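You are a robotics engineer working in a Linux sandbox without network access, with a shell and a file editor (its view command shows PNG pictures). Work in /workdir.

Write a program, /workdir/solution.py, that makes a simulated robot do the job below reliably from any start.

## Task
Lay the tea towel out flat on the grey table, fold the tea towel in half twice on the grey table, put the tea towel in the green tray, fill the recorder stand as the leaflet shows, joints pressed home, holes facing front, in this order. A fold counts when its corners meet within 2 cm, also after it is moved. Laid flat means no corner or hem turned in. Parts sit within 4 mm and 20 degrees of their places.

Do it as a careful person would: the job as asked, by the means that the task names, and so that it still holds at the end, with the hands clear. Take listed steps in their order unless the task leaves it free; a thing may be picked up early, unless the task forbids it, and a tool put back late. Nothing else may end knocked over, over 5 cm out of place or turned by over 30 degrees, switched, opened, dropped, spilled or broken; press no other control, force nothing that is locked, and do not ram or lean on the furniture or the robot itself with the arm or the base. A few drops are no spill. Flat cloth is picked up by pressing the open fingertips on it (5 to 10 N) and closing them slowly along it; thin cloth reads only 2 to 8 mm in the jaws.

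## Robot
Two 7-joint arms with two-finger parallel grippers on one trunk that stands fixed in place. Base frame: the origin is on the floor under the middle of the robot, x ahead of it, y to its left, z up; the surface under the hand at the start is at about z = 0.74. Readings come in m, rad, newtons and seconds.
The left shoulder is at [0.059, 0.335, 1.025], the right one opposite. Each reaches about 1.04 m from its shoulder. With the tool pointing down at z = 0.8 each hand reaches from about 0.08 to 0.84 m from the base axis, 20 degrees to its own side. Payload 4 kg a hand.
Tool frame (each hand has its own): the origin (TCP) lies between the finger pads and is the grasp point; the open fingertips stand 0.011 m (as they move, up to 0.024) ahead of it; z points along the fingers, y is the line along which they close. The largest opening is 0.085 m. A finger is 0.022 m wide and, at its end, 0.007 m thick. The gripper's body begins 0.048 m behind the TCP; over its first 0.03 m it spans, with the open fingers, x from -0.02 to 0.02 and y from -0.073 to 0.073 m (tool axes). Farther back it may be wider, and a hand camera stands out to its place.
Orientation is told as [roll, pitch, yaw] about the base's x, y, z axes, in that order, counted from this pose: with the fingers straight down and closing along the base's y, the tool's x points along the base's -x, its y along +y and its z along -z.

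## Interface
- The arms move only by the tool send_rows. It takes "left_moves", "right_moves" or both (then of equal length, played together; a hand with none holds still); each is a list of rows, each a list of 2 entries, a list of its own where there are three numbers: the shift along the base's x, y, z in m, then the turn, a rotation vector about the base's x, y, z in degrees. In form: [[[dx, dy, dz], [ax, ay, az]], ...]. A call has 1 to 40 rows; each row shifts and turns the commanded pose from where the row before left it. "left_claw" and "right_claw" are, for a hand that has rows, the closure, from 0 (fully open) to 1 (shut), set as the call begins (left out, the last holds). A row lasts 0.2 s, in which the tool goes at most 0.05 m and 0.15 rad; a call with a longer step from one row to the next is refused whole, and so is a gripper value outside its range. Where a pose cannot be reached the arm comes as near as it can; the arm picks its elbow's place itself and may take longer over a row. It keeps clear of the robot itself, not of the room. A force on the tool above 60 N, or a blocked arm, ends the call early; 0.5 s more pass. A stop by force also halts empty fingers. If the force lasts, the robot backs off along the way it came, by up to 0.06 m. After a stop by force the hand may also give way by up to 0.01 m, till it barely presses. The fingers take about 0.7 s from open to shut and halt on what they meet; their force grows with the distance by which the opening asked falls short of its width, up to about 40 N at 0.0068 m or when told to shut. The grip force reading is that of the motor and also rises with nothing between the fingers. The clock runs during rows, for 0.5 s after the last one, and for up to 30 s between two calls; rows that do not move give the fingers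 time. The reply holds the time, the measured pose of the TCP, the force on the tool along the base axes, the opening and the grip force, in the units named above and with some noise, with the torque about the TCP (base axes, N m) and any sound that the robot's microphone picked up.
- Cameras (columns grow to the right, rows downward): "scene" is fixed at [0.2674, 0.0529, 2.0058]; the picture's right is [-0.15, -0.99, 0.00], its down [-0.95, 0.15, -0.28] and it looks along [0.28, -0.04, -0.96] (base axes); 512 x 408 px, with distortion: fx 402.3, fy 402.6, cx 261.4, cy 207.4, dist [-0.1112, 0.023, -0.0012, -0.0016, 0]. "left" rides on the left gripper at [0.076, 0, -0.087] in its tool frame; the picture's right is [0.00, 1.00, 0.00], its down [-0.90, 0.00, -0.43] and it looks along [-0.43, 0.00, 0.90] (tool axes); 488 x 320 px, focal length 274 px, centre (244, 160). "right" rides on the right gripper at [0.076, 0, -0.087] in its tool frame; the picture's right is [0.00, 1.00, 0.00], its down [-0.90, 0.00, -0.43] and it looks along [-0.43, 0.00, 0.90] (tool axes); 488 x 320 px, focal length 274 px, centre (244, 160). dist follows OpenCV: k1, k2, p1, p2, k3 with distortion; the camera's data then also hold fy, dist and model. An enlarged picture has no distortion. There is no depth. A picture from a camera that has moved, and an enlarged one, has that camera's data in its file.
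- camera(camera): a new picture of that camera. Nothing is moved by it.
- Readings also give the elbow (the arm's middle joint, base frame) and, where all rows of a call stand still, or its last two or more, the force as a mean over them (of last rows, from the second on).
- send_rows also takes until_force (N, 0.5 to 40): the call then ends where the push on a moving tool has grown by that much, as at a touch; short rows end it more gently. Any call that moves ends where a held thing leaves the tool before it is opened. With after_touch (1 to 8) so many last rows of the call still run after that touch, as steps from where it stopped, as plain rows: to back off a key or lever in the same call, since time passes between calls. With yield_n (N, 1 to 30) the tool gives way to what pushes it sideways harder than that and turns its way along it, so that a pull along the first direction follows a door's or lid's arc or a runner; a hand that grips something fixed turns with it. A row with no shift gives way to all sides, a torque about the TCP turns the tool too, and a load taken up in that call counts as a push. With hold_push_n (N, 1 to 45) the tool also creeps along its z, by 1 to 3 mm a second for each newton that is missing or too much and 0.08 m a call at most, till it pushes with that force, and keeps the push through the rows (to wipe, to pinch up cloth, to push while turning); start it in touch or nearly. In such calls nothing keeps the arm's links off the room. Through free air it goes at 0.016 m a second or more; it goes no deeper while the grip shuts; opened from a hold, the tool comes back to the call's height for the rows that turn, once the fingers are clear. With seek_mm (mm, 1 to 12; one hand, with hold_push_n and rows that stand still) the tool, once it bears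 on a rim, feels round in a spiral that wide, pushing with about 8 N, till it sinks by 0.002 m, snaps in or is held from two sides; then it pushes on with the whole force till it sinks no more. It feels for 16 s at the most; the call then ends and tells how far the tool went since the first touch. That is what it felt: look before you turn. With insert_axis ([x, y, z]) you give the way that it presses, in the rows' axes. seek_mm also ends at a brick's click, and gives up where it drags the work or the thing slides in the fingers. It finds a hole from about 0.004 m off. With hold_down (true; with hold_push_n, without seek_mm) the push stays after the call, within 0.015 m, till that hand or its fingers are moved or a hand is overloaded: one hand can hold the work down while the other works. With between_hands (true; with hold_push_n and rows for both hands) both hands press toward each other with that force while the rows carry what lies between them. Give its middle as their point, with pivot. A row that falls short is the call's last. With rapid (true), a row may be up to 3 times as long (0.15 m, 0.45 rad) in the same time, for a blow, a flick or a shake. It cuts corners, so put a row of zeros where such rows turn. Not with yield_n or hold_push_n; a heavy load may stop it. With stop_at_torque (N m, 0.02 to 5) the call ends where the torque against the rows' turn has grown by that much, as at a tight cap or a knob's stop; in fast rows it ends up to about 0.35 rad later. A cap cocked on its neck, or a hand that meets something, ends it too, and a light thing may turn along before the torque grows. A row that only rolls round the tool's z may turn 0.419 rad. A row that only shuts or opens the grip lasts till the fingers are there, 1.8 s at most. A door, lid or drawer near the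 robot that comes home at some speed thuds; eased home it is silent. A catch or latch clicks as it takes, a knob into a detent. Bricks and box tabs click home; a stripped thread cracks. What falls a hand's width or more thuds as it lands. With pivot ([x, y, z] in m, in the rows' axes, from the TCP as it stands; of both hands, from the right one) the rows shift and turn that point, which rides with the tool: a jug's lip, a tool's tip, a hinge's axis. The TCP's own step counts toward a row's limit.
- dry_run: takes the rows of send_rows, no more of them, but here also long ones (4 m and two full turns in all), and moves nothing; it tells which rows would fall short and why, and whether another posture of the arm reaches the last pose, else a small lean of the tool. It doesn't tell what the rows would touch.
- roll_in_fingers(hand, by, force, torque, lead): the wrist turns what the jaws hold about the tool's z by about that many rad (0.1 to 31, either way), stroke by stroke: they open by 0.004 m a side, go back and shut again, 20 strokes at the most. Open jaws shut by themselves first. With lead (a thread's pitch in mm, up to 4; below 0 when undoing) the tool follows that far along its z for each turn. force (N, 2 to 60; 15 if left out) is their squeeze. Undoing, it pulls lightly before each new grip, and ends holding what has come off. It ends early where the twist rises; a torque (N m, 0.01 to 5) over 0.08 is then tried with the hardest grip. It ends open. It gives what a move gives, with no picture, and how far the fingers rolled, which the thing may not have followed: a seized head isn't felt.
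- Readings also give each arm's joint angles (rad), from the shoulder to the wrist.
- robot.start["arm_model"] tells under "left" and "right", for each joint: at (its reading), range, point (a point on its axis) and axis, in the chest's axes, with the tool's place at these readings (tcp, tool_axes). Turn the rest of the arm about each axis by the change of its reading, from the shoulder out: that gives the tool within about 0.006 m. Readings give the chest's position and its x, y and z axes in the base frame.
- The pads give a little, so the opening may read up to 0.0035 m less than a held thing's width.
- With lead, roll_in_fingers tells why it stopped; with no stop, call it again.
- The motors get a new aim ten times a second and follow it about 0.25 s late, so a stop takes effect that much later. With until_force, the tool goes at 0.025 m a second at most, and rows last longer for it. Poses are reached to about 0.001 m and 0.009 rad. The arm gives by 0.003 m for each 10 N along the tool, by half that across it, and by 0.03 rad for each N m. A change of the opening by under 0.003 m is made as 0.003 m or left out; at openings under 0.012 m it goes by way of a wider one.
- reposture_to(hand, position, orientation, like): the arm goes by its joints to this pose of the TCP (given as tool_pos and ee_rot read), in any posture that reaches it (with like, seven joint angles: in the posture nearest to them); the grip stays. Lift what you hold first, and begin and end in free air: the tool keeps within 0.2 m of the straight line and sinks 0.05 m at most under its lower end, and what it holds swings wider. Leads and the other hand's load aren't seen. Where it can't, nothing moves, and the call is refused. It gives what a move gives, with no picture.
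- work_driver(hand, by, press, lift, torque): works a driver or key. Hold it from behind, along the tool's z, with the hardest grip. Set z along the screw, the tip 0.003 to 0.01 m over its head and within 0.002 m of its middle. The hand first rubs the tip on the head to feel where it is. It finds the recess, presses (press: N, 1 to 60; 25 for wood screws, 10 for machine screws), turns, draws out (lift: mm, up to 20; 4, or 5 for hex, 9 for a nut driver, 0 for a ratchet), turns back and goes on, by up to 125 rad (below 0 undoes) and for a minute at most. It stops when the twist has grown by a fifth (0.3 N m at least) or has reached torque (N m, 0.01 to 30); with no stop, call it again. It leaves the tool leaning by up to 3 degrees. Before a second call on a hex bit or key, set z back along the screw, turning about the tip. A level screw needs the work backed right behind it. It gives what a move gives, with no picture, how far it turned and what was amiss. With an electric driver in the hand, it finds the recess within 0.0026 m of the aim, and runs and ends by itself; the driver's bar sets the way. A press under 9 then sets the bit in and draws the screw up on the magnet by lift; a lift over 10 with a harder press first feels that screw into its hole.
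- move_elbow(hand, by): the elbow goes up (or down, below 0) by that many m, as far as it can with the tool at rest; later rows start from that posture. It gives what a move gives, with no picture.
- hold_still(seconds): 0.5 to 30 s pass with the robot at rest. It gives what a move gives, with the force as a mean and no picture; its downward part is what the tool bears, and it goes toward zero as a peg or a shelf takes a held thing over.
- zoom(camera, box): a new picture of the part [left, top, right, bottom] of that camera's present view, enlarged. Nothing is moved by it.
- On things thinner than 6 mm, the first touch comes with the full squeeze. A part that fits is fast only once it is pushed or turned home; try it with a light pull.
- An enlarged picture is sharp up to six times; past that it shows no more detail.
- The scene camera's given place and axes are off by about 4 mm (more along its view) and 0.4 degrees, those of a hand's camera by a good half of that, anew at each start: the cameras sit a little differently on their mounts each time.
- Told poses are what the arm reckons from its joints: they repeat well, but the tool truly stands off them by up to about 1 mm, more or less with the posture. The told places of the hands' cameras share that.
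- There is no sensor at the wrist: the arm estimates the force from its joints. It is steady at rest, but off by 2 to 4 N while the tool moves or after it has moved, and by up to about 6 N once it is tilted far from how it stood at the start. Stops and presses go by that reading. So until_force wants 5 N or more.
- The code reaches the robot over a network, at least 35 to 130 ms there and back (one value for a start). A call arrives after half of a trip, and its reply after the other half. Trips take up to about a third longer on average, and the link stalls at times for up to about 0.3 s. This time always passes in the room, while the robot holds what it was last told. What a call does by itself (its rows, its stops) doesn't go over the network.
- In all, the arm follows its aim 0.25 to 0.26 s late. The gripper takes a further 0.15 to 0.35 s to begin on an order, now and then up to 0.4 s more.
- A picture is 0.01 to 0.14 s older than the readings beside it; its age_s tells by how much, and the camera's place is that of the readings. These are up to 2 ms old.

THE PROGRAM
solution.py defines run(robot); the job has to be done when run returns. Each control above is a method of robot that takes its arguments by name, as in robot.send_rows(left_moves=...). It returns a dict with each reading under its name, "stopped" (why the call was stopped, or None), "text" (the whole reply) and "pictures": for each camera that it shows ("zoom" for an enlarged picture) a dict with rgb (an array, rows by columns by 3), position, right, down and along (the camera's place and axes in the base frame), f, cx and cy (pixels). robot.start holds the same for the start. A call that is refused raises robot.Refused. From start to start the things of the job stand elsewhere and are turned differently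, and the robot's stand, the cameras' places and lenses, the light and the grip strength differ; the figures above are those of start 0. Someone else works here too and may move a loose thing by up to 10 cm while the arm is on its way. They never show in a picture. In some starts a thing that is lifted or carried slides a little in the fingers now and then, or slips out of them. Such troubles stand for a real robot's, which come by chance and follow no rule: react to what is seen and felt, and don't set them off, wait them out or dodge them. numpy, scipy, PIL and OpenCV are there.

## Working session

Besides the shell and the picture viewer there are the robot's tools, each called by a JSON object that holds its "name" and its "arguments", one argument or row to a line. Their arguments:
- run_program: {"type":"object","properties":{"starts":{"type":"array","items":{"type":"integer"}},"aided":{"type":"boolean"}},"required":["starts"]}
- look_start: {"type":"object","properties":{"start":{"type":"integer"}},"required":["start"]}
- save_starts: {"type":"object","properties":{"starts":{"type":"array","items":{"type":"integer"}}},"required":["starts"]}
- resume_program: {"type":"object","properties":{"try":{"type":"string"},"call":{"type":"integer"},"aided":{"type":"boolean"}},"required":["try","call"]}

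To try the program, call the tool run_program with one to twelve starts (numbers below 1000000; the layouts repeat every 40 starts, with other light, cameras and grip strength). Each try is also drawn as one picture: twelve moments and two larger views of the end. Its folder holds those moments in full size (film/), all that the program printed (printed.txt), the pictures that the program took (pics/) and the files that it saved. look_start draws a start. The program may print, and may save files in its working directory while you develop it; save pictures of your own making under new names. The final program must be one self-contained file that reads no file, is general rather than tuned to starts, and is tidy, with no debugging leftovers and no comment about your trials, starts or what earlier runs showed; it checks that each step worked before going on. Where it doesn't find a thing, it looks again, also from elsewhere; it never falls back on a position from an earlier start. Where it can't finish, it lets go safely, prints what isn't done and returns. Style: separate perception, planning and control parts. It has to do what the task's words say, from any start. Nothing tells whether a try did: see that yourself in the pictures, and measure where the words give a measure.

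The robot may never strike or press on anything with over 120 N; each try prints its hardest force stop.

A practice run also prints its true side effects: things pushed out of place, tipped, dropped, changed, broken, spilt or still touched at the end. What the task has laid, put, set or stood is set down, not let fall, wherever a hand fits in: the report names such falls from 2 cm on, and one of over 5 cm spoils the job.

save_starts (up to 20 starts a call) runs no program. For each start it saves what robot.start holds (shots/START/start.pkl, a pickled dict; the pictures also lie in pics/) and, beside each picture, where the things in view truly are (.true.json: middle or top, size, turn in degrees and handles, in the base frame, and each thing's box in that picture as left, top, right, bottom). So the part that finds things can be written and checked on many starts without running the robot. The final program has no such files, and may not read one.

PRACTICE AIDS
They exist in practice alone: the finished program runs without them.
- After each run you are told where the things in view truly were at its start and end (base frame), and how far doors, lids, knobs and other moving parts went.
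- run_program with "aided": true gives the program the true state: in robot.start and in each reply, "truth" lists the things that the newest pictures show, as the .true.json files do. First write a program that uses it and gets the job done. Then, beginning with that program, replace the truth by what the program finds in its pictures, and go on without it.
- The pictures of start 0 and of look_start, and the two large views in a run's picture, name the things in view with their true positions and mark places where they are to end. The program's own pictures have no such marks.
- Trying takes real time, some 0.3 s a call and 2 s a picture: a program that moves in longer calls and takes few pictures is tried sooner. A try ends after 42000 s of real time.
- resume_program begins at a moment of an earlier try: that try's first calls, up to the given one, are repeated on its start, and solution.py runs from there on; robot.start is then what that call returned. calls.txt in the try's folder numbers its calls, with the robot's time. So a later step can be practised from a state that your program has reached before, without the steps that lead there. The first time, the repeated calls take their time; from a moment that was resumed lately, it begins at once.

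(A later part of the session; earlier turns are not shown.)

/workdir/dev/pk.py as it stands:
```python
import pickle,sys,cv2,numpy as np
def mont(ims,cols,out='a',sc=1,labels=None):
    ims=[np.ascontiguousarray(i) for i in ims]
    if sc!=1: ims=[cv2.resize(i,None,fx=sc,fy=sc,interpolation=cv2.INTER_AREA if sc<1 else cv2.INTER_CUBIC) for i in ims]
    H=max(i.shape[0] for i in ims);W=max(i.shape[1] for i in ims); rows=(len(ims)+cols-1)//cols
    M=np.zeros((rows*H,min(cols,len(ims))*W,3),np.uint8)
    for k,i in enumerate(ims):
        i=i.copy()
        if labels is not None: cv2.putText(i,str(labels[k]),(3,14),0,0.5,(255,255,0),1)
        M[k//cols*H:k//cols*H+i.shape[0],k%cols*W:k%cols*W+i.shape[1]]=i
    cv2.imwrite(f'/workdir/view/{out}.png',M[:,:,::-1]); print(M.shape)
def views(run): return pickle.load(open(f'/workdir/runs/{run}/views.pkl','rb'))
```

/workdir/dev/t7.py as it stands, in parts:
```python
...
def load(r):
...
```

```bash
cd /workdir && cat src/30_towel.py src/60_cloth.py
```

```text
TOWEL_SIZE = np.array([0.39, 0.292])
HALF_SIZE = TOWEL_SIZE * [0.5, 1]
QUARTER_SIZE = TOWEL_SIZE[::-1] / 2
STRIPES = 7
OUTER_STRIPES = (0.024, 0.033)
STRIPE_WIDTH = 0.011
CLOTH_Z = TABLE_Z + 0.002


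@dataclass(eq=False)
class Corner:
    """A tip of the towel's outline; `sharp` tells how like a flat corner it is, and is None for a place on a straight hem."""
    tip: np.ndarray
    inward: float
    sharp: float = None
    height: float = 0.0


@dataclass(eq=False)
class Sheet:
    """Four straight sides fitted to the towel's outline; `fault` is how far the outline strays from them."""
    corners: np.ndarray
    fault: float

    @property
    def middles(self):
        """The middles of the far, left, near and right side."""
        return (self.corners + np.roll(self.corners, 1, 0)) / 2

    @property
    def frame(self):
        """The middle, with its y axis through the middles of the left and right side."""
        _, left, _, right = self.middles
        return Frame((left + right) / 2, bearing(left - right) - 90)

    @property
    def size(self):
        far, left, near, right = self.middles
        return np.array([length(far - near), length(left - right)])

    @property
    def sides(self):
        return np.linalg.norm(self.corners - np.roll(self.corners, 1, 0), axis=1)

    @property
    def skew(self):
        """How much longer the diagonal from the far left corner is than the other one."""
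        return length(self.corners[0] - self.corners[2]) - length(self.corners[1] - self.corners[3])

    def unbent(self, depth):
        """The sheet with its near side, which droops, where it would be if it were level."""
        far, near = self.corners[[0, 3]], self.corners[[1, 2]]
        return replace(self, corners=np.array([far[0], *(far + depth * unit(near - far)), far[1]]))

    def measures(self, size, less, more):
        """Whether it is a clean oblong whose sides fall short of a size, or exceed it, by no more than given."""
        over = np.sort(self.sides) - np.sort(np.tile(size, 2))
        return -less < over.min() and over.max() < more and self.fault < 0.8 * less


class Towel:
    """The towel as a picture from above shows it; a second picture gives the heights of its tips."""

    def __init__(self, pictures, frame, aside=None, z=CLOTH_Z, step=0.001):
        self.above, self.aside = pictures[0], aside
        self.grid = Grid(frame, (0.7, 0.7), step)
        self.yellow = mosaic(pictures, self.grid, 'yellow', z)
        cloth = cv2.morphologyEx((self.yellow > 0.5).astype(np.uint8), cv2.MORPH_OPEN, self.grid.disc(0.003))
        joined = cv2.morphologyEx(cloth, cv2.MORPH_CLOSE, self.grid.disc(0.024))
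        labels, count = ndimage.label(joined)
        sizes = ndimage.sum(joined, labels, range(count + 1))
        self.mask = ndimage.binary_fill_holes((labels == np.argmax(sizes)) & (joined > 0))
        self.area = self.mask.sum() * step ** 2
        if self.area > 0.005:
            self.yellow *= cv2.dilate(self.mask.astype(np.uint8), self.grid.disc(0.007))
            line = max(cv2.findContours(self.mask.astype(np.uint8), cv2.RETR_EXTERNAL, cv2.CHAIN_APPROX_NONE)[0], key=len)
            self.outline = self.grid.world(line[:, 0, ::-1])
            self.centre = self.grid.world(ndimage.center_of_mass(self.mask))

    def sheet(self):
        frame = self.grid.frame
        frame = Frame(self.centre, frame.angle + wrap(cv2.minAreaRect(self.outline.astype(np.float32))[2] - frame.angle, 45))
        points, lines = frame.local(self.outline), []
        scaled = points / np.abs(points).max(0)
        for angle in range(0, 360, 90):
            out, along = heading(angle), heading(angle + 90)
            side = points[scaled @ out > 1.1 * np.abs(scaled @ along)]
            slope, offset = np.polyfit(side @ along, side @ out, 1) if len(side) > 5 else (0, 0)
            lines.append([*(out - slope * along), -offset])
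        crossings = np.cross(lines, np.roll(lines, -1, 0))
        corners = frame.world(crossings[:, :2] / crossings[:, 2:])
        rim = np.concatenate([np.linspace(a, b, 200) for a, b in zip(corners, np.roll(corners, 1, 0))])
        apart = np.linalg.norm(rim[:, None] - self.outline, axis=2)
        return Sheet(corners, float(max(apart.min(0).max(), apart.min(1).max())))

    def is_flat(self):
        return self.area > 0.96 * TOWEL_SIZE.prod() and self.sheet().measures(TOWEL_SIZE, 0.012, 0.012)

    def corner_match(self, frame, turn, stripe):
        """How like a flat corner the cloth looks, with its first stripe that far from the side; 1 at best.

        The frame points inward from the tip; `turn` is 1 where a short hem ends, going anticlockwise, and -1 where it begins.
        """
        steps = np.arange(-0.011, 0.044, 0.002)
        along, across = np.meshgrid(steps, steps, indexing='ij')
        inside = (along > 0) & (across > 0)
        off_stripe = np.abs(across - stripe) - STRIPE_WIDTH / 2
        yellow = self.grid.read(self.yellow, Frame(frame.origin, frame.angle - 45 * turn).world(np.stack([along, turn * across], -1)))
        near_tip = along + across < 0.024
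        faults = [1 - yellow[inside & (off_stripe > 0.001)].mean(), 1 - yellow[inside & near_tip].mean(),
                  yellow[inside & (off_stripe < -0.001)].mean(), yellow[across < 0].mean(), yellow[along < 0].mean()]
        return 1 - float(np.dot(faults, [1, 0.5, 0.5, 1, 1]))

    def raised(self, place):
        """The point on the line of sight through a place at which both pictures show the same cloth."""
        if self.aside is None:
            return at_height(place, CLOTH_Z)
        patch = at_height(Grid(Frame(place, 0), (0.024, 0.024), 0.001).points, CLOTH_Z)
        first, pixels = self.above.sample(self.above.like('yellow'), patch)[0], self.above.pixels(patch)

        def misfit(z):
            second, seen = self.aside.sample(self.aside.like('yellow'), self.above.on_plane(pixels, z))
            return np.abs(first - second).mean() if seen.all() else 1.0

        return self.above.on_plane(self.above.pixels(at_height(place, CLOTH_Z)), min(np.arange(0, 0.05, 0.002) + TABLE_Z, key=misfit))

    def corner(self, tip, inward, turn):
        fits = []
        for stripe, more in itertools.product(OUTER_STRIPES, (-12, 12)):
            frame = polished(Frame(tip, inward + more), lambda f: self.corner_match(f, turn, stripe), 0.003, 6)[0]
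            fits.append((frame if length(frame.origin - tip) < 0.012 else Frame(tip, inward), turn, stripe))
        fit = max(fits, key=lambda fit: self.corner_match(*fit))
        point, inward = self.raised(fit[0].world([0.005, 0])), fit[0].angle
        return Corner(point[:2] - 0.005 * heading(inward), inward, self.corner_match(*fit), point[2] - TABLE_Z)

    def tips(self):
        """The outline's pointed places, as their number in it and their inward direction."""
        line, span = self.outline, int(0.014 / self.grid.step)
        back, ahead = unit(np.roll(line, span, 0) - line), unit(np.roll(line, -span, 0) - line)
        bend = np.degrees(np.arctan2(ahead[:, 0] * back[:, 1] - ahead[:, 1] * back[:, 0], -(back * ahead).sum(1)))
        bend = ndimage.gaussian_filter1d(bend, 2, mode='wrap')
        peaks = np.flatnonzero((bend == ndimage.maximum_filter1d(bend, 2 * span, mode='wrap')) & (bend > 30))
        return [(i, bearing(ahead[i] - back[i]) + 90) for i in peaks]

    def stripe_ends(self):
        """1 at each place of the outline where a stripe runs out, and below 0 where one runs along it."""
        along = unit(np.roll(self.outline, -6, 0) - np.roll(self.outline, 6, 0))
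        white = self.grid.read(self.yellow, self.outline + 0.004 * along[:, ::-1] * [-1, 1]) < 0.5
        marks = np.zeros(len(white))
        for run, in ndimage.find_objects(ndimage.label(white)[0]):
            size = (run.stop - run.start) * self.grid.step
            marks[(run.start + run.stop) // 2] = float(size > 0.003) if size < 0.022 else -size / 0.04
        return marks

    def corners(self):
        """Each tip taken as either end of a short hem, by its number in the outline and that end."""
        return {(i, turn): self.corner(self.outline[i], inward, turn) for i, inward in self.tips() for turn in (-1, 1)}

    def hems(self):
        """Pairs of tips, anticlockwise, with how like the ends of a short hem they are and whether all of it shows."""
        corners, marks, pairs = self.corners(), self.stripe_ends(), []
        for i, j in itertools.permutations({i for i, _ in corners}, 2):
            first, last = corners[i, -1], corners[j, 1]
            between = np.arange(i, i + (j - i) % len(marks)) % len(marks)
            way, chord = cv2.arcLength(self.outline[between][::5].astype(np.float32), False), length(first.tip - last.tip)
            if 0.15 < chord < 0.32:
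                stripes = marks[between].sum()
                merit = first.sharp + last.sharp - 0.2 * abs(stripes - STRIPES) - 10 * max(0, way - 0.31)
                whole = way > 0.25 and merit > (0.65 if stripes > STRIPES - 0.5 and way < 0.307 else 1.28)
                pairs.append((first, last, merit, whole))
        return pairs

    def along_hem(self, corner, turn):
        """A place on the short hem that leads from a corner, well before the outline bends away from it."""
        start = np.argmin(np.linalg.norm(self.outline - corner.tip, axis=1))
        points = self.outline[(start - turn * np.arange(8, 300, 8)) % len(self.outline)]
        chords = np.linalg.norm(points[1:] - points[0], axis=1)
        straight = np.cumsum(np.linalg.norm(np.diff(points, axis=0), axis=1)) < chords + 0.008
        i = min(np.argmax(chords > np.clip(chords[straight].max() - 0.05, 0.16, 0.22)) + 1, len(points) - 2)
        return Corner(points[i], bearing(points[i + 1] - points[i - 4]) - 90 * turn)


FINGERTIP = 0.022
TOUCH_Z = TABLE_Z + 0.029
PINCH_OPENING = 0.052
CORNER_INSET = 0.045
HEM_INSET = 0.035
CREASE_INSET = {'left': 0.022, 'right': 0.013}
CREASE_OPENING = 0.044
RIDGE = 0.014
SCOOP_OPENING = 0.06
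SCOOP_LEAN = 45
NIP_OPENING = 0.036
DRAG_OPENING = 0.066
TIP_INSET = 0.018
HEM_MARGIN = 0.028
OFF_EDGE = 0.022
ELBOW_ROOM = 0.25
TOUCHING = TOUCH_Z - TABLE_Z - FINGERTIP


@dataclass(eq=False)
class Stack:
    """The folded towel: how far it may jut out over the table's edge, and how deep its corners are gripped there."""
    size: np.ndarray
    layers: int
    overhang: float
    depth: float


HALF, QUARTER = Stack(HALF_SIZE, 2, 0.021, 0.018), Stack(QUARTER_SIZE, 4, 0.026, 0.022)


def towel_lane(scene):
    """The frame, on the table's front edge, of a strip beside the stand and the leaflet that takes the open towel."""
    table = scene.table
    things = ((scene.stand, STAND_SIZE), (scene.leaflet, LEAFLET_SIZE + 0.02), (scene.board, BOARD_SIZE + 0.08))
    free_from = max(table.local(frame.corners(size))[:, 1].max() for frame, size in things)
    for margin in (0.07, 0.055, 0.04):
        lane = Frame(table.world([-TABLE_SIZE[0] / 2, free_from + margin + TOWEL_SIZE[1] / 2]), table.angle)
        if length(lane.world(TOWEL_SIZE * [1, -0.42]) - SHOULDER['right'][:2]) < 0.77:
            break
    return lane


def tray_berth(table):
    """Where the tray waits, at the table's left end, while the towel needs the room."""
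    x, y = (TABLE_SIZE - TRAY_SIZE - [0.07, 0.03]) / 2
    return Frame(table.world([np.clip(0.73 - table.world([0, y])[0], -x, x), y]), table.angle)


def tray_slide(frames):
    """Poses of the left hand on the tray's left rim, all with one lean, for the tray in each of the frames."""
    for lean in sorted(range(-30, 45, 2), key=abs):
        poses = [Pose(at_height(frame.world([0, TRAY_SIZE[1] / 2 - 0.0015]), TRAY_RIM_Z + 0.007), frame.angle + 180,
                      lean * heading(frame.angle)) for frame in frames]
        if all(in_reach('left', pose) and in_reach('left', pose.backed(0.05)) for pose in poses):
            return poses
    raise Trouble('the tray is out of reach')


def arm_balls(hand, pose, opening):
    """Balls that fill the forearm and the hand, save the fingertips."""
    wrist, balls = pose.backed(WRIST_TO_TCP).p, hand_balls(opening)
    forearm = [[*(wrist - far * forearm_to(wrist - SHOULDER[hand])), 0.046] for far in np.arange(0, FOREARM, 0.04)]
    return np.concatenate([placed(balls[balls[:, 2] < -0.01], pose), forearm])


def room_for(hand, pose, opening, obstacles):
    """The clearance of the arm in the pose and on the way down to it."""
    balls = arm_balls(hand, pose, opening)
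    return clearance(np.concatenate([balls, balls - 0.07 * np.r_[pose.axes[:, 2], 0]]), obstacles)


def room_between(leg, opening):
    left, right = (arm_balls(hand, leg[hand], opening) for hand in HANDS)
    return float((np.linalg.norm(left[:, None, :3] - right[:, :3], axis=2) - left[:, 3:] - right[:, 3]).min())


def beside(left, right):
    """The left hand's pose, moved aside as far as the right arm needs to come and go."""
    return left.shifted([0, max(0, ELBOW_ROOM - (left.p[1] - right.p[1]))])


def pinch_pose(hand, place, yaw, obstacles=(), near_lean=0):
    """A pose with both fingertips on the table, either side of the place; None if there is none."""
    for more in sorted(range(-44, 45, 2), key=abs):
        pose = Pose(at_height(place, TOUCH_Z), yaw, (near_lean + more) * heading(yaw))
        if in_reach(hand, pose) and room_for(hand, pose, PINCH_OPENING, obstacles) > 0.008:
            return pose
    return None


def tip_pose(hand, point, yaw, obstacles=(), ways=(0,), near_lean=0):
    """A pose with the shut fingertips at the point, leaned no more than need be; None if there is none."""
    outward = bearing(np.asarray(point) - SHOULDER[hand])
    for lean, way in itertools.product(sorted(range(-50, 71, 2), key=abs), ways):
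        pose = Pose(point, yaw, lean * heading(outward + way) + near_lean * heading(yaw)).backed(FINGERTIP)
        if in_reach(hand, pose) and (not obstacles or room_for(hand, pose, 0, obstacles) > 0.015):
            return pose
    return None


def hem_line(lane):
    """How far along the lane a hem may lie for the hands to stand nearly upright on its corners."""
    return next((x for x in np.arange(0.38, 0.28, -0.01) if length(lane.world([x, -0.12]) - SHOULDER['right'][:2]) < 0.73), 0.28)


@dataclass(eq=False)
class Grip:
    """A pinch at the towel's edge: the pose, the way into the cloth, and that way, the yaw and the lean in the lane."""
    pose: Pose
    inward: float
    laid_inward: float
    laid_yaw: float
    lean: float

    @property
    def place(self):
        """Where the fingertips meet."""
        return self.pose.backed(-FINGERTIP).p[:2] + PINCH_OPENING / 2 * heading(self.inward)


def edge_grip(hand, corner, laid_inward, laid_yaw, obstacles):
    inset, lean = (HEM_INSET, 20) if corner.sharp is None else (CORNER_INSET, 0)
    pose = pinch_pose(hand, corner.tip + inset * heading(corner.inward), laid_yaw + wrap(corner.inward - laid_inward), obstacles, lean)
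    return pose and Grip(pose, corner.inward, laid_inward, laid_yaw, lean)
< truncated lines 309-321 >
...rners['right'].tip)

    @property
    def surer(self):
        """The hand whose tip is more likely a true corner."""
        return max(HANDS, key=lambda hand: self.corners[hand].sharp - 0.1 * SIDE[hand])

    @property
    def frame(self):
        """The middle between the tips, facing away from the robot."""
        left, right = (self.corners[hand].tip for hand in HANDS)
        return Frame((left + right) / 2, wrap(bearing(left - right) - 90))

    def diagonal(self, hand):
        """The way into the cloth from a corner of the straight hem, in its frame."""
        return -SIDE[hand] * (90 + 45 * self.facing)

    def home(self, lane):
        """Its frame when the towel lies open on the lane."""
        return Frame(lane.world([HEM_MARGIN + TOWEL_SIZE[0] * (self.facing > 0), 0]), lane.angle)

    def has_room(self, goal):
        """Whether drawing the hem to the goal takes it away from the rest of the towel."""
        if self.whole:
            return self.facing * goal.local(self.frame.origin)[0] < 0.06
        x, y = goal.local(self.corners[self.surer].tip)
        return self.facing * x < 0.04 and SIDE[self.surer] * y + self.facing * x < 0.02

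    def making_room(self, goal, centre, turn):
        """Where the towel's centre has to go, as it is turned, for the hem to have room."""
        point, place = (self.frame.origin, [0, 0]) if self.whole else (self.corners[self.surer].tip, [-0.05 * self.facing, 0])
        return goal.world(place) - Frame(np.zeros(2), turn).world(point - centre)

    def grips(self, towel, obstacles):
        """Pinches along the corners' diagonals, or on the hem short of a corner that is hidden; None if there is no room."""
        grips = {}
        for hand, corner in self.corners.items():
            if self.whole or hand == self.surer:
                grips[hand] = edge_grip(hand, corner, self.diagonal(hand), 180 - 45 * self.facing * SIDE[hand], obstacles)
            else:
                place = towel.along_hem(self.corners[self.surer], -SIDE[hand] * self.facing)
                grips[hand] = edge_grip(hand, place, 90 + 90 * self.facing, 180 + 90 * SIDE[hand], obstacles)
        if None in grips.values():
            return None
        shut = {hand: grip.pose.shifted(PINCH_OPENING / 2 * heading(grip.inward)) for hand, grip in grips.items()}
        return grips if room_between(shut, 0) > 0.003 else None

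    def straightening(self, goal, obstacles):
        """Legs for fingertips that press on the sure corners and draw the hem straight at the goal; None if there are none."""
        start, ways = self.frame, {}
        for hand in HANDS if self.whole else [self.surer]:
            corner, inward = self.corners[hand], self.diagonal(hand)
            inset, turn = TIP_INSET + min(corner.height, 0.02) / 2, np.clip(wrap(start.angle + inward - corner.inward), -50, 50)
            ways[hand] = np.linspace((*start.local(corner.tip + inset * heading(corner.inward)), 180 - turn),
                                     (*([0, SIDE[hand] * TOWEL_SIZE[1] / 2] + inset * heading(inward)), 180), 5)
        legs = []
        for i, (*place, angle) in enumerate(np.linspace((*start.origin, start.angle), (*goal.origin, goal.angle), 5)):
            legs.append({hand: tip_pose(hand, at_height(Frame(np.array(place), angle).world(way[i, :2]), TABLE_Z + TOUCHING),
                                        angle + way[i, 2], obstacles, (0, -30, 30)) for hand, way in ways.items()})
        return None if any(None in leg.values() or (self.whole and room_between(leg, 0) < 0.03) for leg in legs) else legs

    def stroking(self, hand, obstacles):
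        """Legs for a fingertip that strokes its end of the hem outward while the other holds it; None if there are none."""
        def pose(own, out):
            place = self.frame.world([-0.016 * self.facing, SIDE[own] * out])
            return tip_pose(own, at_height(place, TABLE_Z + TOUCHING), self.frame.angle + 180 + 90 * SIDE[own], obstacles, (0, -30, 30))

        legs = [{OTHER[hand]: pose(OTHER[hand], 0.08), hand: pose(hand, 0.045)}, {hand: pose(hand, TOWEL_SIZE[1] - self.span / 2)}]
        return None if any(None in leg.values() for leg in legs) else legs


def short_hems(towel, lane):
    """The likeliest far hem and near hem on the table, by the way they face."""
    hems = []
    for first, last, merit, whole in towel.hems():
        hem = Hem({'left': last, 'right': first}, 1, merit + 2 * whole, whole)
        if abs(wrap(hem.frame.angle - lane.angle - 15)) > 90:
            hem = replace(hem, corners={'left': first, 'right': last}, facing=-1)
        if lane.local([first.tip, last.tip])[:, 0].max() > 0.008:
            hems.append(replace(hem, merit=hem.merit - (abs(wrap(hem.frame.angle - lane.angle - 25)) > 80)))
    return {hem.facing: hem for hem in sorted(hems, key=lambda hem: hem.merit)}


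def any_corner(towel, obstacles):
    """A grip on the most corner-like tip that a hand can pinch, by that hand."""
    corners = sorted(towel.corners().values(), key=lambda corner: -corner.sharp)
    for corner, hand, laid_yaw in itertools.product(corners, HANDS, (90, 270)):
        grip = edge_grip(hand, corner, 180, laid_yaw, obstacles)
        if grip:
            return {hand: grip}
    raise Trouble('no corner of the towel can be reached')


def squaring(sheet, obstacles):
    """Legs for two fingertips that stretch the shorter diagonal, farther than it springs back; None if there are none."""
    left, right = sheet.corners[[1, 3] if sheet.skew > 0 else [0, 2]]
    along, legs = unit(left - right), []
    for inset in (0.045, 0.045 - 0.35 * (abs(sheet.skew) + 0.011)):
        legs.append({hand: tip_pose(hand, at_height(corner - SIDE[hand] * inset * along, TABLE_Z + TOUCHING), 180, obstacles,
                                    (0, -30, 30)) for hand, corner in zip(HANDS, (left, right))})
    return None if any(None in leg.values() for leg in legs) else legs


def dragging(start, goal, turn, obstacles):
    """Legs for one open hand that presses on cloth, slides it to the goal and turns it; None if there are none."""
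    options = []
    for hand, yaw in itertools.product(HANDS, range(60, 301, 30)):
        way = np.linspace((*start, yaw - turn / 2), (*goal, yaw + turn / 2), 5)
        poses = [pinch_pose(hand, row[:2], row[2], obstacles) for row in way]
        if None not in poses:
            effort = max(length(pose.lean) for pose in poses) + abs(yaw - 180) / 30 + 5 * (hand == 'right')
            options.append((effort, [{hand: pose} for pose in poses]))
    return min(options, key=lambda option: option[0])[1] if options else None


def holding(frame, height, grips, obstacles):
    """Poses on a frame's y axis, tipped about it no more than need be; `grips` holds each hand's y, yaw and lean along y."""
    for pitch in sorted(range(-36, 37, 3), key=abs) if height > TOUCHING else [0]:
        leg = {}
        for hand, (y, yaw, lean) in grips.items():
            pose = Pose(at_height(frame.world([0, y]), TABLE_Z + FINGERTIP + height), frame.angle + yaw, lean * frame.axes[1])
            leg[hand] = Pose.of(pose.p, turned(at_height(frame.axes[1], 0.0), pitch) @ pose.axes, pose.yaw)
        if all(in_reach(*item) for item in leg.items()) and (len(leg) == 1 or room_between(leg, DRAG_OPENING) > 0.02) \
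                and all(room_for(*item, DRAG_OPENING, obstacles) > 0.012 for item in leg.items()):
            return leg
    return None


def folding(sheet, lane, obstacles):
    """Legs that take up the ends of the middle line, let the halves hang, and draw them onto the lane over the table's edge."""
    crease, hang = sheet.frame, HALF_SIZE[0] - RIDGE
    inward = -0.07 * crease.axes[0] * (crease.origin[0] > 0.5)
    across = np.linspace((*(crease.origin + inward), crease.angle), (*lane.world([-OFF_EDGE, 0]), lane.angle), 5)
    end = max(hang + 0.04, 0.49 - lane.origin[0])
    way = [(-OFF_EDGE, 0.014), (end - 0.01, 0.012), (end, 0.03)]
    stations = [(crease, TOUCHING), (crease, 0.05), *((Frame(row[:2], row[2]), hang + 0.025) for row in across),
                *((Frame(lane.world([x, 0]), lane.angle), height) for x, height in way)]
    for right_lean, left_lean, left_yaw in itertools.product((0, 8, 16), (0, -8, 8), (270, 90)):
        legs = []
        for frame, height in stations:
            left, right = (sheet.size[1] / 2 - CREASE_INSET[hand] - 0.002 * (height > TOUCHING) for hand in HANDS)
            legs.append(holding(frame, height, {'left': (left, left_yaw, left_lean), 'right': (-right, 270, right_lean)}, obstacles))
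        if None not in legs:
            return legs
    raise Trouble('the middle of the towel is out of reach')


def side_pose(hand, frame, point, roll=0, lean=SCOOP_LEAN, opening=0):
    """A hand that leans in from its own side of a frame, with its lower fingertip at a point: x, y and height.

    It leans farther than asked where its wrist would come too near the shoulder.
    """
    for more in range(16):
        pose = Pose(at_height(frame.world(point[:2]), TABLE_Z + point[2]), frame.angle + 180 + SIDE[hand] * roll,
                    -SIDE[hand] * (lean + more) * frame.axes[1])
        pose = pose.shifted(pose.axes @ [0, SIDE[hand] * opening / 2, -finger_reach(opening)])
        if wrist_span(hand, pose) > 0.285:
            break
    return pose


def ledge(table, from_y):
    """The first place, going left along the table's front edge, at which the left hand can get under a corner that juts out."""
    for y in np.linspace(from_y, 0.32, 16):
        frame = Frame(table.world([-TABLE_SIZE[0] / 2, y]), table.angle)
        if length(side_pose('left', frame, (-QUARTER.overhang, -0.015, 0)).lean) < SCOOP_LEAN + 3.5:
            break
    return frame


def at_ledge(edge, stack):
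    """The middle of a folded towel whose near left corner juts out at the ledge."""
    return edge.world(stack.size[::-1] * [0.5, -0.5] - [stack.overhang, 0])


def scooping(edge, depth):
    """Poses that lift an overhanging corner on the lower finger, and poses by opening that shut the upper finger on it."""
    under, low = -0.002 - 0.66 * depth, -0.028
    way = [(-0.02, y, height) for y, height in ((0.018, 0.05), (0.018, low), (under, low), (under, 0.009), (-depth, 0.009))]
    held = (-0.008, -depth, 0.009)
    return ([side_pose('left', edge, point, opening=SCOOP_OPENING) for point in way + [held]],
            {opening: side_pose('left', edge, held, opening=opening) for opening in (0.04, 0.022, 0.01, 0)})


def turning(half, goal, holder, obstacles):
    """Legs that slide the halved towel round, the left hand pressing on it and the right one, at `holder`, gripping its crease."""
    legs = []
    for *origin, angle in np.linspace((*half.origin, half.angle), (*goal.origin, goal.angle), 7):
        frame = Frame(np.array(origin), angle)
        right = Pose.of(at_height(frame.world(half.local(holder.p)), holder.p[2]), turned(UP, angle - half.angle) @ holder.axes)
        legs.append({'left': pinch_pose('left', frame.world([0, 0.105]), angle + 270, obstacles), 'right': right})
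    if any(leg['left'] is None for leg in legs):
        raise Trouble('the halved towel cannot be turned')
    return legs


def flipping(edge, tips, ends):
    """Legs that turn the near end of the towel over onto the far one; the fingertips go from `tips` to the x in `ends`."""
    way = [(0.07, 0.035, 40, 5), (0.28, 0.083, 75, 18), (0.54, 0.126, 100, 26), (0.8, 0.098, 130, 32), (0.95, 0.052, 158, 37),
           (1, 0.018, 176, 40)]
    return [{hand: side_pose(hand, edge, (x + part * (ends[hand] - x), y - SIDE[hand] * (0.001 + 0.008 * heading(roll)[1]), height),
                             roll, SCOOP_LEAN if hand == 'left' else lean) for hand, (x, y) in tips.items()}
            for part, height, roll, lean in way]


def pitched(hand, pose, axis):
    """The pose, tipped about a level axis through its fingertips no more than the arm needs."""
    for pitch in range(0, 70, 2):
        option = Pose.of(pose.backed(-FINGERTIP).p, turned(at_height(axis, 0.0), -pitch) @ pose.axes, pose.yaw).backed(FINGERTIP)
        if wrist_span(hand, option) < 0.7:
            return option
    raise Trouble('the tray is out of reach')


def nipping(edge, corner):
    """The right hand's pose astride the overhanging end of the second crease."""
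    x, y = edge.local(corner) + [0.026, 0.016]
    return Pose(at_height(edge.world([max(x, 0.002) - NIP_OPENING / 2, y]), TOUCH_Z + 0.005), edge.angle + 90)


def stowing(edge, tips, shift):
    """Legs that lift the folded towel by its hems, held at `tips`, till it hangs, and lay it down again `shift` away."""
    way = [(0, 0.02, 0.05, 25), (0, 0.09, 0.14, 60), (0, 0.16, 0.19, 80), (0, 0.18, 0.245, 80), (1, 0.2, 0.245, 80),
           (1, 0.205, 0.195, 80), (1, 0.15, 0.165, 70), (1, 0.03, 0.06, 30), (1, 0, 0.025, 0)]
    legs = []
    for part, ahead, height, roll in way:
        left, right = (tips[hand] + part * shift + [ahead, 0] for hand in HANDS)
        behind = (right[0] - left[0]) * heading(-roll)
        poses = {'left': side_pose('left', edge, (*left, height), roll, 33),
                 'right': Pose(at_height(edge.world([left[0] + behind[0], right[1] + 0.004]), TABLE_Z + height + behind[1]),
                               edge.angle + 90).backed(FINGERTIP)}
        legs.append({hand: pitched(hand, pose, edge.axes[1]) for hand, pose in poses.items()})
    return legs


def laying(grips, facing, lane):
    """Legs that lift the grips until the towel hangs free, and lay it along the lane the way that the hem faces.

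    Where a part of the hem hangs loose beyond a grip, the hands drift the other way, so that it trails.
    """
    places = [grip.place for grip in grips.values()]
    width = length(places[0] - places[-1])
    drift = sum(SIDE[hand] * (width / 2 - 0.1) for hand, grip in grips.items() if grip.lean)

    def pose(hand, lean, x, height):
        place = lane.world([x, SIDE[hand] * width / 2 + drift * max(1 - height / 0.13, -1)])
        yaw = lane.angle + grips[hand].laid_yaw
        return tip_pose(hand, at_height(place, TABLE_Z + height), yaw, near_lean=lean) if height else pinch_pose(hand, place, yaw, (), lean)

    if facing > 0:
        x = hem_line(lane) - 0.05
        way = [(x - 0.06, 0.22), (x - 0.12, 0.4), (-OFF_EDGE, 0.4), *np.linspace((-OFF_EDGE, 0.27), (x - 0.08, 0.05), 4), (x, 0)]
    else:
        way = [(0.16, 0.22), (0.3, 0.4), (0.52, 0.38), *np.linspace((0.45, 0.31), (0.18, 0.05), 4), (0.11, 0)]
    for apart in (0, 4, 8, 12, 18):
        leans = {hand: grip.lean - apart * SIDE[hand] * np.sign(heading(grip.laid_yaw)[1]) for hand, grip in grips.items()}
        legs = [{hand: pose(hand, lean, *station) for hand, lean in leans.items()} for station in way]
        if all(None not in leg.values() and (len(leg) == 1 or room_between(leg, 0) > 0) for leg in legs):
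            return legs
    raise Trouble('the towel cannot be carried there')
```

```bash
cd /workdir && cat src/00_head.py src/70_arms.py src/75_survey.py src/99_run.py; cat dev/b.sh dev/x3.py dev/build.py
```

```text
"""Folds the tea towel into the tray, then fills the recorder stand.

The file has three parts: perception (pictures to poses), planning (poses to
hand poses, no robot calls) and control (the moves, each with its check).
Lengths are in metres, angles in degrees, places in the base frame.
"""
import contextlib
import itertools
from dataclasses import dataclass, field, replace

import cv2
import numpy as np
from scipy import ndimage, optimize
from scipy.spatial.transform import Rotation
import os, sys, pickle, time  # DBG
LOG = open('log.txt', 'a') if os.path.basename(os.path.dirname(os.getcwd())) == 'runs' else sys.stdout  # DBG
def log(*a): print(*[np.round(x, 4).tolist() if isinstance(x, (np.ndarray, float)) else x for x in a], file=LOG, flush=True)  # DBG
KEEP = []  # DBG

HANDS = ('left', 'right')
SIDE = {'left': 1, 'right': -1}
OTHER = {'left': 'right', 'right': 'left'}
UP = np.array([0.0, 0.0, 1.0])
TABLE_Z = 0.74
TABLE_SIZE = np.array([0.64, 1.2])
TRAY_SIZE = np.array([0.28, 0.225])
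TRAY_RIM_Z = TABLE_Z + 0.03


class Trouble(Exception):
    """A step did not work."""


def heading(degrees):
    return np.array([np.cos(np.radians(degrees)), np.sin(np.radians(degrees))])


def bearing(vector):
    return float(np.degrees(np.arctan2(vector[1], vector[0])))


def wrap(degrees, half=180.0):
    return (degrees + half) % (2 * half) - half


def length(vector):
    return float(np.linalg.norm(vector))


def unit(vector):
    vector = np.asarray(vector, float)
    return vector / (np.linalg.norm(vector, axis=-1, keepdims=True) + 1e-12)


def at_height(points, z):
    points = np.asarray(points, float)[..., :2]
    return np.concatenate([points, np.broadcast_to(z, points.shape[:-1])[..., None]], -1)


def turned(axis, degrees):
    return Rotation.from_rotvec(np.asarray(axis, float) * degrees, degrees=True).as_matrix()


def outside(*gaps):
    """Signed distance from a shape that is bounded in several directions at right angles."""
    gaps = np.array(gaps)
    return np.linalg.norm(np.maximum(gaps, 0), axis=0) + np.minimum(gaps.max(0), 0)


@dataclass(eq=False)
class Frame:
    """A place and a direction on the table."""
    origin: np.ndarray
    angle: float

    @property
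    def axes(self):
        return np.array([heading(self.angle), heading(self.angle + 90)])

    def world(self, local):
        return self.origin + np.asarray(local, float) @ self.axes

    def local(self, points):
        return (np.asarray(points, float)[..., :2] - self.origin) @ self.axes.T

    def corners(self, size):
        return self.world(np.array([[1, 1], [-1, 1], [-1, -1], [1, -1]]) * np.asarray(size) / 2)



# ============================================================================
# Control
# ============================================================================

STILL = [[0, 0, 0], [0, 0, 0]]


class Arms:
    """Moves the hands through poses and takes their pictures."""

    def __init__(self, robot):
        self.robot, self.now = robot, robot.start
        self.mount = {hand: np.zeros(6) for hand in HANDS}
        self.grey = {hand: None for hand in HANDS}
        self.samples = {hand: [] for hand in HANDS}
        self.chains = {hand: Chain(robot.start['arm_model'][hand], robot.start['chest position']) for hand in HANDS}
        self.walls = room_blocks(Frame(np.array([1.0, 0.12]), 0))
        self.heard = ''
        self.calls = 0  # DBG

    def call(self, control, **arguments):
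        try:
            return control(**arguments)
        except self.robot.Refused as refusal:
            raise Trouble(f'the robot refused: {refusal}') from refusal

    def pose(self, hand):
        axes = Rotation.from_euler('xyz', self.now[hand + '_ee_rot']).as_matrix() @ DOWN_AXES
        pose = Pose.of(self.now[hand + '_tool_pos'], axes)
        roll = np.degrees(self.now[hand + '_joint angles'][6])
        return Pose.of(pose.p, axes, middle_yaw(hand, pose) - SIDE[hand] * roll)

    def gap(self, hand):
        return self.now[hand + '_finger_gap']

    def force(self, hand):
        return np.array(self.now[hand + '_ft_force'])

    def rows(self, legs, step):
        """Rows that take the hands together through legs, each a dict of poses by hand."""
        at = {hand: self.pose(hand) for hand in legs[0]}
        rows = {hand: [] for hand in at}
        for leg in legs:
            count = int(max(max(length(leg[h].p - at[h].p) / step, at[h].turn_to(leg[h]) / 8) for h in at)) + 1
            for hand in at:
                way = [at[hand].toward(leg[hand], t) for t in np.linspace(0, 1, count + 1)]
                rows[hand] += [[(b.p - a.p).tolist(), Rotation.from_matrix(b.axes @ a.axes.T).as_rotvec(degrees=True).tolist()]
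                               for a, b in zip(way, way[1:])]
            at = leg
        return rows

    def send(self, rows, opening=None, **options):
        for first in range(0, len(next(iter(rows.values()))), 40):
            moves = {hand + '_moves': own[first:first + 40] for hand, own in rows.items()}
            claws = {hand + '_claw': float(np.clip(1 - opening / WIDEST, 0, 1)) for hand in rows if opening is not None}
            self.now = self.call(self.robot.send_rows, **moves, **claws, **options)
            self.heard += str(self.now.get('heard') or '')
            self.calls += 1; self.truth = {**getattr(self, 'truth', {}), **{t['name']: t for t in self.now.get('truth') or []}}  # DBG
            log(f"   #{self.calls} t{self.now['time_s']:.0f}", *[f"{h[0]}{self.pose(h)} F{self.now[h + '_ft_force']} g{self.gap(h)} e{np.round(self.now[h + '_elbow'], 2).tolist()}" for h in rows], *options.values(), self.now.get('heard', ''), (self.now['stopped'] or '').split(':')[-1][:50], *[l for l in self.now['text'].splitlines() if 'leant' in l or 'first touch' in l])  # DBG
            if getattr(self, 'watch', 0): log('      C', *[(np.array(t['own_corners']) * 1000 - [0, 0, 740]).round().astype(int).tolist() + [t['top_z']] for t in self.now.get('truth') or [] if t['name'] == 'tea towel'])  # DBG
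            if self.now['stopped']:
                break
        return self.now['stopped']

    def move(self, *legs, step=0.045, rest=0, **options):
        """Moves through the legs; returns why the move was stopped, if it was."""
        return self.send({hand: rows + [STILL] * rest for hand, rows in self.rows(legs, step).items()}, **options)

    def arrived(self, leg, within=0.006):
        return all(length(self.pose(hand).p - pose.p) < within and self.pose(hand).turn_to(pose) < 600 * within
                   for hand, pose in leg.items())

    def go(self, *legs, step=0.045, **options):
        """A move through free air that has to arrive; an elbow that swings aside is raised on the way."""
        rows, raised = self.rows(legs, step), False
        while any(rows.values()):
            safe = {hand: self.chains[hand].safe_rows(self.now[hand + '_joint angles'], own, self.walls)
                    for hand, own in rows.items()}
            hand = min(safe, key=safe.get)
            count = max(safe[hand], raised)
            if count and self.send({hand: own[:count] for hand, own in rows.items()}, **options):
                raise Trouble(self.now['stopped'])
            rows = {hand: own[count:] for hand, own in rows.items()}
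            if rows[hand]:
                self.raise_elbow(hand)
                raised = True
        if not self.arrived(legs[-1]):
            if not self.arrived(legs[-1], 0.03) or self.move(legs[-1], step=step) or not self.arrived(legs[-1]):
                log('SHORT', legs[-1], [l for l in self.now['text'].splitlines() if 'short' in l])  # DBG
                raise Trouble('a hand did not get where it was sent')

    def raise_elbow(self, hand):
        pose = dict(position=self.now[hand + '_tool_pos'], orientation=self.now[hand + '_ee_rot'])
        with contextlib.suppress(Trouble):
            for angles in self.chains[hand].untwisting(self.now[hand + '_joint angles']):
                self.calls += 1; t0 = self.now['time_s']; q0 = self.now[hand + '_joint angles']  # DBG
                self.now = self.call(self.robot.reposture_to, hand=hand, like=angles.tolist(), **pose)
                log('   elbow', hand, q0[2], angles[2], np.abs(angles - self.now[hand + '_joint angles']).max(), 'dev', length(self.chains[hand].joints((angles + q0) / 2)[0][7] - self.chains[hand].joints(angles)[0][7]), self.now['time_s'] - t0)  # DBG

    def stay(self, hands, rows=1, **options):
        return self.send({hand: [STILL] * rows for hand in hands}, **options)

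    def tune(self, hand, pictures):
        """Learns from these pictures and earlier ones how a camera sits and how it shows grey."""
        self.samples[hand] = self.samples[hand][:5] + pictures
        self.mount[hand] = mount_error(self.samples[hand])
        self.grey[hand] = table_grey(self.samples[hand][:5])

    def tuned(self, hand, data):
        return Picture(data, self.mount[hand], self.grey[hand])

    def picture(self, hand):
        reply = self.call(self.robot.camera, camera=hand)
        self.keep(hand, reply)  # DBG
        return self.tuned(hand, reply['pictures'][hand])

    def close_up(self, hand, target, size):
        """An enlarged picture that shows at least `size` about the target."""
        seen = (self.pose(hand).local(target) - CAMERA_IN_TOOL) @ turned([0, -1, 0], CAMERA_TILT)
        half = PICTURE_SIZE / 2 * np.clip(FOCAL * size / seen[2] / PICTURE_SIZE[1], 1 / 6, 1)
        middle = np.clip(PICTURE_SIZE / 2 + FOCAL * np.array([seen[1], -seen[0]]) / seen[2], half, PICTURE_SIZE - half)
        reply = self.call(self.robot.zoom, camera=hand, box=[round(value) for value in (*(middle - half), *(middle + half))])
        self.keep(hand, reply)  # DBG
        return self.tuned(hand, reply['pictures']['zoom'])

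    def keep(self, hand, reply):  # DBG
        self.calls += 1; self.truth = {**getattr(self, 'truth', {}), **{t['name']: t for t in reply.get('truth') or []}}  # DBG
        KEEP.append(dict(next(iter(reply['pictures'].values())), hand=hand, call=self.calls, truth=self.truth, mount=self.mount.get(hand), grey=self.grey.get(hand), poses={h: (self.pose(h).p, self.pose(h).yaw, self.pose(h).lean, self.gap(h)) for h in HANDS}))  # DBG


SURVEY_VIEWS = [((0.6, 0.33), 80, 20, 0.48), ((0.6, 0.1), 280, 25, 0.5), ((0.68, 0.28), 180, 0, 0.5),
                ((0.45, 0.28), 180, 0, 0.5)]
SECOND_VIEWS = [((0.62, 0.4), 180, 0, 0.58), ((0.7, 0.16), 180, -8, 0.56), ((0.42, 0.2), 180, 0, 0.58)]
REST = {hand: Pose([0.45, 0.4 * SIDE[hand], 1.13], 180 + 90 * SIDE[hand]) for hand in HANDS}


def look_round(arms, views):
    """Pictures by both hands; each view is given for the left hand, and the right one mirrors it."""
    pictures = {hand: [] for hand in HANDS}
    for (x, y), yaw, tilt, distance in views:
        arms.go({hand: eye([x, y * SIDE[hand], TABLE_Z], 180 + (yaw - 180) * SIDE[hand], tilt, distance) for hand in HANDS})
        for hand in HANDS:
            pictures[hand].append(arms.picture(hand))
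    return pictures


def survey(arms):
    """Tunes the hand cameras and finds the table and the large things on it."""
    for hand in HANDS:
        arms.raise_elbow(hand)
    arms.go({hand: arms.pose(hand).at_z(1.1) for hand in HANDS}, opening=WIDEST)
    pictures = []
    for hand, own in look_round(arms, SURVEY_VIEWS).items():
        arms.tune(hand, own + [Picture(arms.robot.start['pictures'][hand])])
        pictures += [arms.tuned(hand, picture.data) for picture in own]
    for again in (True, False):
        table = find_table(pictures)
        things = [table and find(pictures, table) for find in (find_tray, find_leaflet, find_stand, find_board)]
        log('survey', table, things)  # DBG
        if None not in things:
            arms.walls = room_blocks(table)
            return Scene(table, *things)
        if again:
            pictures = sum(look_round(arms, SECOND_VIEWS).values(), [])
    raise Trouble('the table, tray, leaflet, stand or board was not found')


class Worker:
    """What the two jobs share: getting a hand about the table and looking at things."""

    def __init__(self, arms, scene):
        self.arms, self.scene = arms, scene

    def obstacles(self, hand, but=None):
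        return self.scene.obstacles(but) + [OtherHand(self.arms.pose(OTHER[hand]))]

    def travel(self, hand, goal, balls=None, but=None, **options):
        balls = hand_balls(WIDEST) if balls is None else balls
        way = route(hand, self.arms.pose(hand), goal, balls, self.obstacles(hand, but))
        if way is None:
            raise Trouble('there is no clear way for the hand')
        self.arms.go(*({hand: pose} for pose in way), **options)

    def look(self, hand, target, yaw, tilt, distance, size=None, screens=()):
        """A picture of the target by an empty hand, enlarged to a thing's size if that is given."""
        pose = viewpoint(hand, target, yaw, tilt, distance, self.obstacles(hand), screens)
        if pose is None:
            return None
        self.travel(hand, pose, opening=WIDEST)
        return self.arms.picture(hand) if size is None else self.arms.close_up(hand, target, size)



def park(arms, scene):
    """Takes the empty hands up and away from the work."""
    worker = Worker(arms, scene)
    for hand in HANDS:
        with contextlib.suppress(Trouble):
            worker.travel(hand, REST[hand])


def run(robot):
    arms, undone = Arms(robot), []
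    try:
        scene = survey(arms)
        pickle.dump((arms.mount, arms.grey, [(f.origin, f.angle) for f in (scene.table, scene.tray, scene.leaflet, scene.stand, scene.board)]), open('state.pkl', 'wb')); arms.watch = 1  # DBG
        for job in (TowelJob, RecorderJob):
            undone += job(arms, scene).run()
            park(arms, scene)
            log('NOTE', undone, 'CALLS', arms.calls); arms.watch = 0  # DBG
    except Trouble as trouble:
        undone.append(f'the job was not begun ({trouble})')
    except Exception: import traceback; log(traceback.format_exc())  # DBG
    finally: pickle.dump(KEEP, open('views.pkl', 'wb'))  # DBG
    for line in undone:
        print('Not done:', line)
#!/bin/bash
cd /workdir; cat dev/xr.py dev/$1.py > /tmp/x.py; python dev/build.py dev /tmp/x.py; python -m py_compile solution.py


def run(robot):
    try:
        arms=Arms(robot); scene=survey(arms)
        pickle.dump((arms.mount,arms.grey,[(f.origin,f.angle) for f in (scene.table,scene.tray,scene.leaflet,scene.stand,scene.board)]),open('state.pkl','wb'))
        job=TowelJob(arms,scene); log('lane',job.lane); TowelJob.fold_into_tray.__defaults__=(1,)
        arms.watch=1; log('NOTE',job.run())
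    except Exception:
        import traceback; log(traceback.format_exc())
    finally: pickle.dump(KEEP,open('views.pkl','wb'))
import glob,sys
t=''.join(open(f).read() for f in sorted(glob.glob('/workdir/src/*.py')))
open('/workdir/dev/sol.py','w').write(t)
if 'final' in sys.argv: t=''.join(l for l in t.splitlines(True) if not l.rstrip().endswith('# DBG'))
if 'final' in sys.argv or 'dev' in sys.argv:
    if 'dev' in sys.argv and len(sys.argv)>2: t+=open(sys.argv[2]).read()
    open('/workdir/solution.py','w').write(t.rstrip()+'\n')
```

```bash
cd /workdir && cat dev/v.py; python dev/ts.py 093_start40; python - <<'E'
import pickle
for s in (40,45,48):
    V=pickle.load(open(f'/workdir/runs/093_start{s}/views.pkl','rb'))
    print(s,[(v['call'],v['hand'][0]) for v in V])
E
```

```text
import sys; sys.path.insert(0,'/workdir/dev')
from pk import *
V=views(sys.argv[1]); sel=eval(sys.argv[2]) if len(sys.argv)>2 else V
mont([v['rgb'][:320] if v['hand']!='scene' else cv2.resize(v['rgb'],None,fx=320/v['rgb'].shape[0],fy=320/v['rgb'].shape[0],interpolation=cv2.INTER_AREA) for v in [dict(v,rgb=cv2.resize(v['rgb'],(488,320),interpolation=cv2.INTER_AREA)) if v['hand']!='scene' else v for v in sel]],int(sys.argv[3]) if len(sys.argv)>3 else 4,sc=float(sys.argv[4]) if len(sys.argv)>4 else .8,labels=[v['call'] for v in sel])
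== 093_start40
  #37 [2.8] A 0.31  .32 .795 [173,205,102,229,307,119]
 1 R .7 .35 27 [(255,.4),(108,.4)][36,8] | -1 L .2 .19 59 [(-47,.8),(80,.3)][3,95] | -> 1 shifted
  #46  A 0.3  .32 .79 [221,211,94,199,261,137]
 1 R 1.1 .2 22 [(254,.7),(114,.8)][43,2] | -1 R -.1 .09 -34 [(254,.3),(71,.5)][43,47] | -> 1 pulled
  #57  A 0.43  .45 .784 [267,297,94,244,343,184]
 1 R .9 .22 21 [(245,.5),(123,.8)][75,1] | -1 R -.1 .08 -43 [(247,-.1),(58,.6)][76,57] | -> 1 laid
  #85 [5.6,1.9],[2.5,1.9],[3.1,1.9] A 0.55  .57 .767 [292,316,171,198,385,323]
 -1 R -.5 .09 -41 [(299,.0),(36,.8)][87,21] | 1 R 1.1 .24 18 [(228,.5),(136,.7)][74,2] | -> 1 smoothed
  #94  A 0.72  .71 .764 [340,393,180,208,440,387]
 -1 R 1.1 .07 -2 [(-42,.7),(33,.8)][2,0] | 1 W 2.8 .42 18 [(231,.1),(142,.6)][57,1] | -> 1 straightened
  #107  A 0.54  .54 .785 [263,249,193,240,361,306]
 -1 R 1.3 .06 -1 [(-45,.8),(37,.8)][3,1] | 1 R 1.0 .32 -14 [(204,.3),(103,.9)][41,1] | -> 1 laid
  #141 [3.1,2.5],[3.7,2.5] A 0.37  .37 .787 [247,269,68,200,311,180]
 -1 R -.7 .09 -74 [(267,.1),(-13,.9)][80,1] | 1 W 2.9 .23 20 [(259,.6),(108,.4)][75,34] | -> 1 smoothed
  #152  A 0.53  .53 .777 [240,370,89,218,391,269]
 -1 R -3.0 .27 99 [(-4,.3),(215,.5)][1,87] | 1 L .7 .41 -5 [(215,.5),(106,.2)][87,4] | -> 1 pulled
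  #163  A 0.48  .48 .783 [220,384,88,228,406,244]
 -1 R -1.0 .18 -64 [(246,.3),(8,.7)][90,1] | 1 L .5 .36 30 [(247,.6),(211,.1)][91,50] | -> 1 shifted
  #172  A 0.53  .53 .778 [238,382,88,230,402,268]
 -1 R -1.1 .16 -65 [(238,.1),(7,.7)][77,0] | 1 W 2.7 .34 21 [(237,.5),(211,.1)][73,48] | -> 1 laid
  #201 [4.7,1.9] A 0.62  .61 .779 [234,362,158,229,399,293]
    TROUBLE the towel does not lie flat
    NOTE ['the towel does not lie folded in the tray (the towel does not lie flat)']
  end #212 [[2.8]]
40 [(8, 'l'), (9, 'r'), (17, 'l'), (18, 'r'), (20, 'l'), (21, 'r'), (23, 'l'), (24, 'r'), (28, 'l'), (36, 'l'), (38, 'l'), (40, 'l'), (47, 'l'), (49, 'l'), (58, 'l'), (60, 'l'), (74, 's'), (86, 'l'), (88, 'l'), (95, 'l'), (97, 'l'), (106, 'l'), (108, 'l'), (113, 'l'), (130, 's'), (142, 'l'), (144, 'l'), (153, 'l'), (155, 'l'), (162, 'l'), (164, 'l'), (166, 'l'), (173, 'l'), (175, 'l'), (189, 's'), (200, 'l'), (202, 'l'), (205, 'l'), (213, 'l')]
45 [(11, 'l'), (12, 'r'), (17, 'l'), (18, 'r'), (20, 'l'), (21, 'r'), (23, 'l'), (24, 'r'), (28, 'l'), (36, 'l'), (38, 'l'), (40, 'l'), (49, 'l'), (51, 'l'), (60, 'l'), (62, 'l'), (76, 's'), (88, 'l'), (90, 'l'), (97, 'l'), (99, 'l'), (101, 'l'), (110, 'l'), (112, 'l'), (114, 'l'), (128, 's'), (140, 'l'), (142, 'l'), (144, 'l'), (153, 'l'), (155, 'l'), (157, 'l'), (166, 'l'), (168, 'l'), (177, 'l'), (179, 'l'), (193, 's'), (205, 'l'), (207, 'l'), (210, 'l'), (221, 'l')]
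48 [(8, 'l'), (9, 'r'), (14, 'l'), (15, 'r'), (17, 'l'), (18, 'r'), (22, 'l'), (23, 'r'), (27, 'l'), (35, 'l'), (37, 'l'), (39, 'l'), (48, 'l'), (50, 'l'), (64, 's'), (76, 'l'), (81, 'l'), (88, 'l'), (90, 'l'), (99, 'l'), (101, 'l'), (118, 's'), (130, 'l'), (132, 'l'), (141, 'l'), (145, 'l'), (147, 'l'), (156, 'l'), (158, 'l'), (160, 'l'), (174, 's'), (186, 'l'), (188, 'l'), (190, 'l'), (202, 'l'), (204, 'l'), (206, 'l'), (215, 'l'), (217, 'l'), (220, 'l'), (228, 'l')]
```

```bash
cd /workdir && sed -n 122,142p src/60_cloth.py; cat dev/m.py
```

```text
def edge_grip(hand, corner, laid_inward, laid_yaw, obstacles):
    inset, lean = (HEM_INSET, 20) if corner.sharp is None else (CORNER_INSET, 0)
    pose = pinch_pose(hand, corner.tip + inset * heading(corner.inward), laid_yaw + wrap(corner.inward - laid_inward), obstacles, lean)
    return pose and Grip(pose, corner.inward, laid_inward, laid_yaw, lean)


@dataclass(eq=False)
class Hem:
    """Two tips of the towel, by the hand that takes each; `facing` is 1 for a far hem and -1 for a near one."""
    corners: dict
    facing: int
    merit: float
    whole: bool

    @property
    def span(self):
        return length(self.corners['left'].tip - self.corners['right'].tip)

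    @property
    def surer(self):
import sys; sys.path.insert(0,'/workdir/dev')
from pk import *
ims=[];labs=[]
for a in sys.argv[3:]:
    r,c=a.split(':'); V=views(r)
    for k in c.split(','):
        v=next(v for v in V if v['call']==int(k)); ims.append(cv2.resize(v['rgb'],(488,320),interpolation=cv2.INTER_AREA)); labs.append(r.split('start')[1]+'#'+k)
mont(ims,int(sys.argv[1]),sc=float(sys.argv[2]),labels=labs)
```

```bash
cd /workdir && python dev/m.py 3 1.0 093_start40:38,47,58,74,86,95,108,130,142
```

```text
(960, 1464, 3)
```

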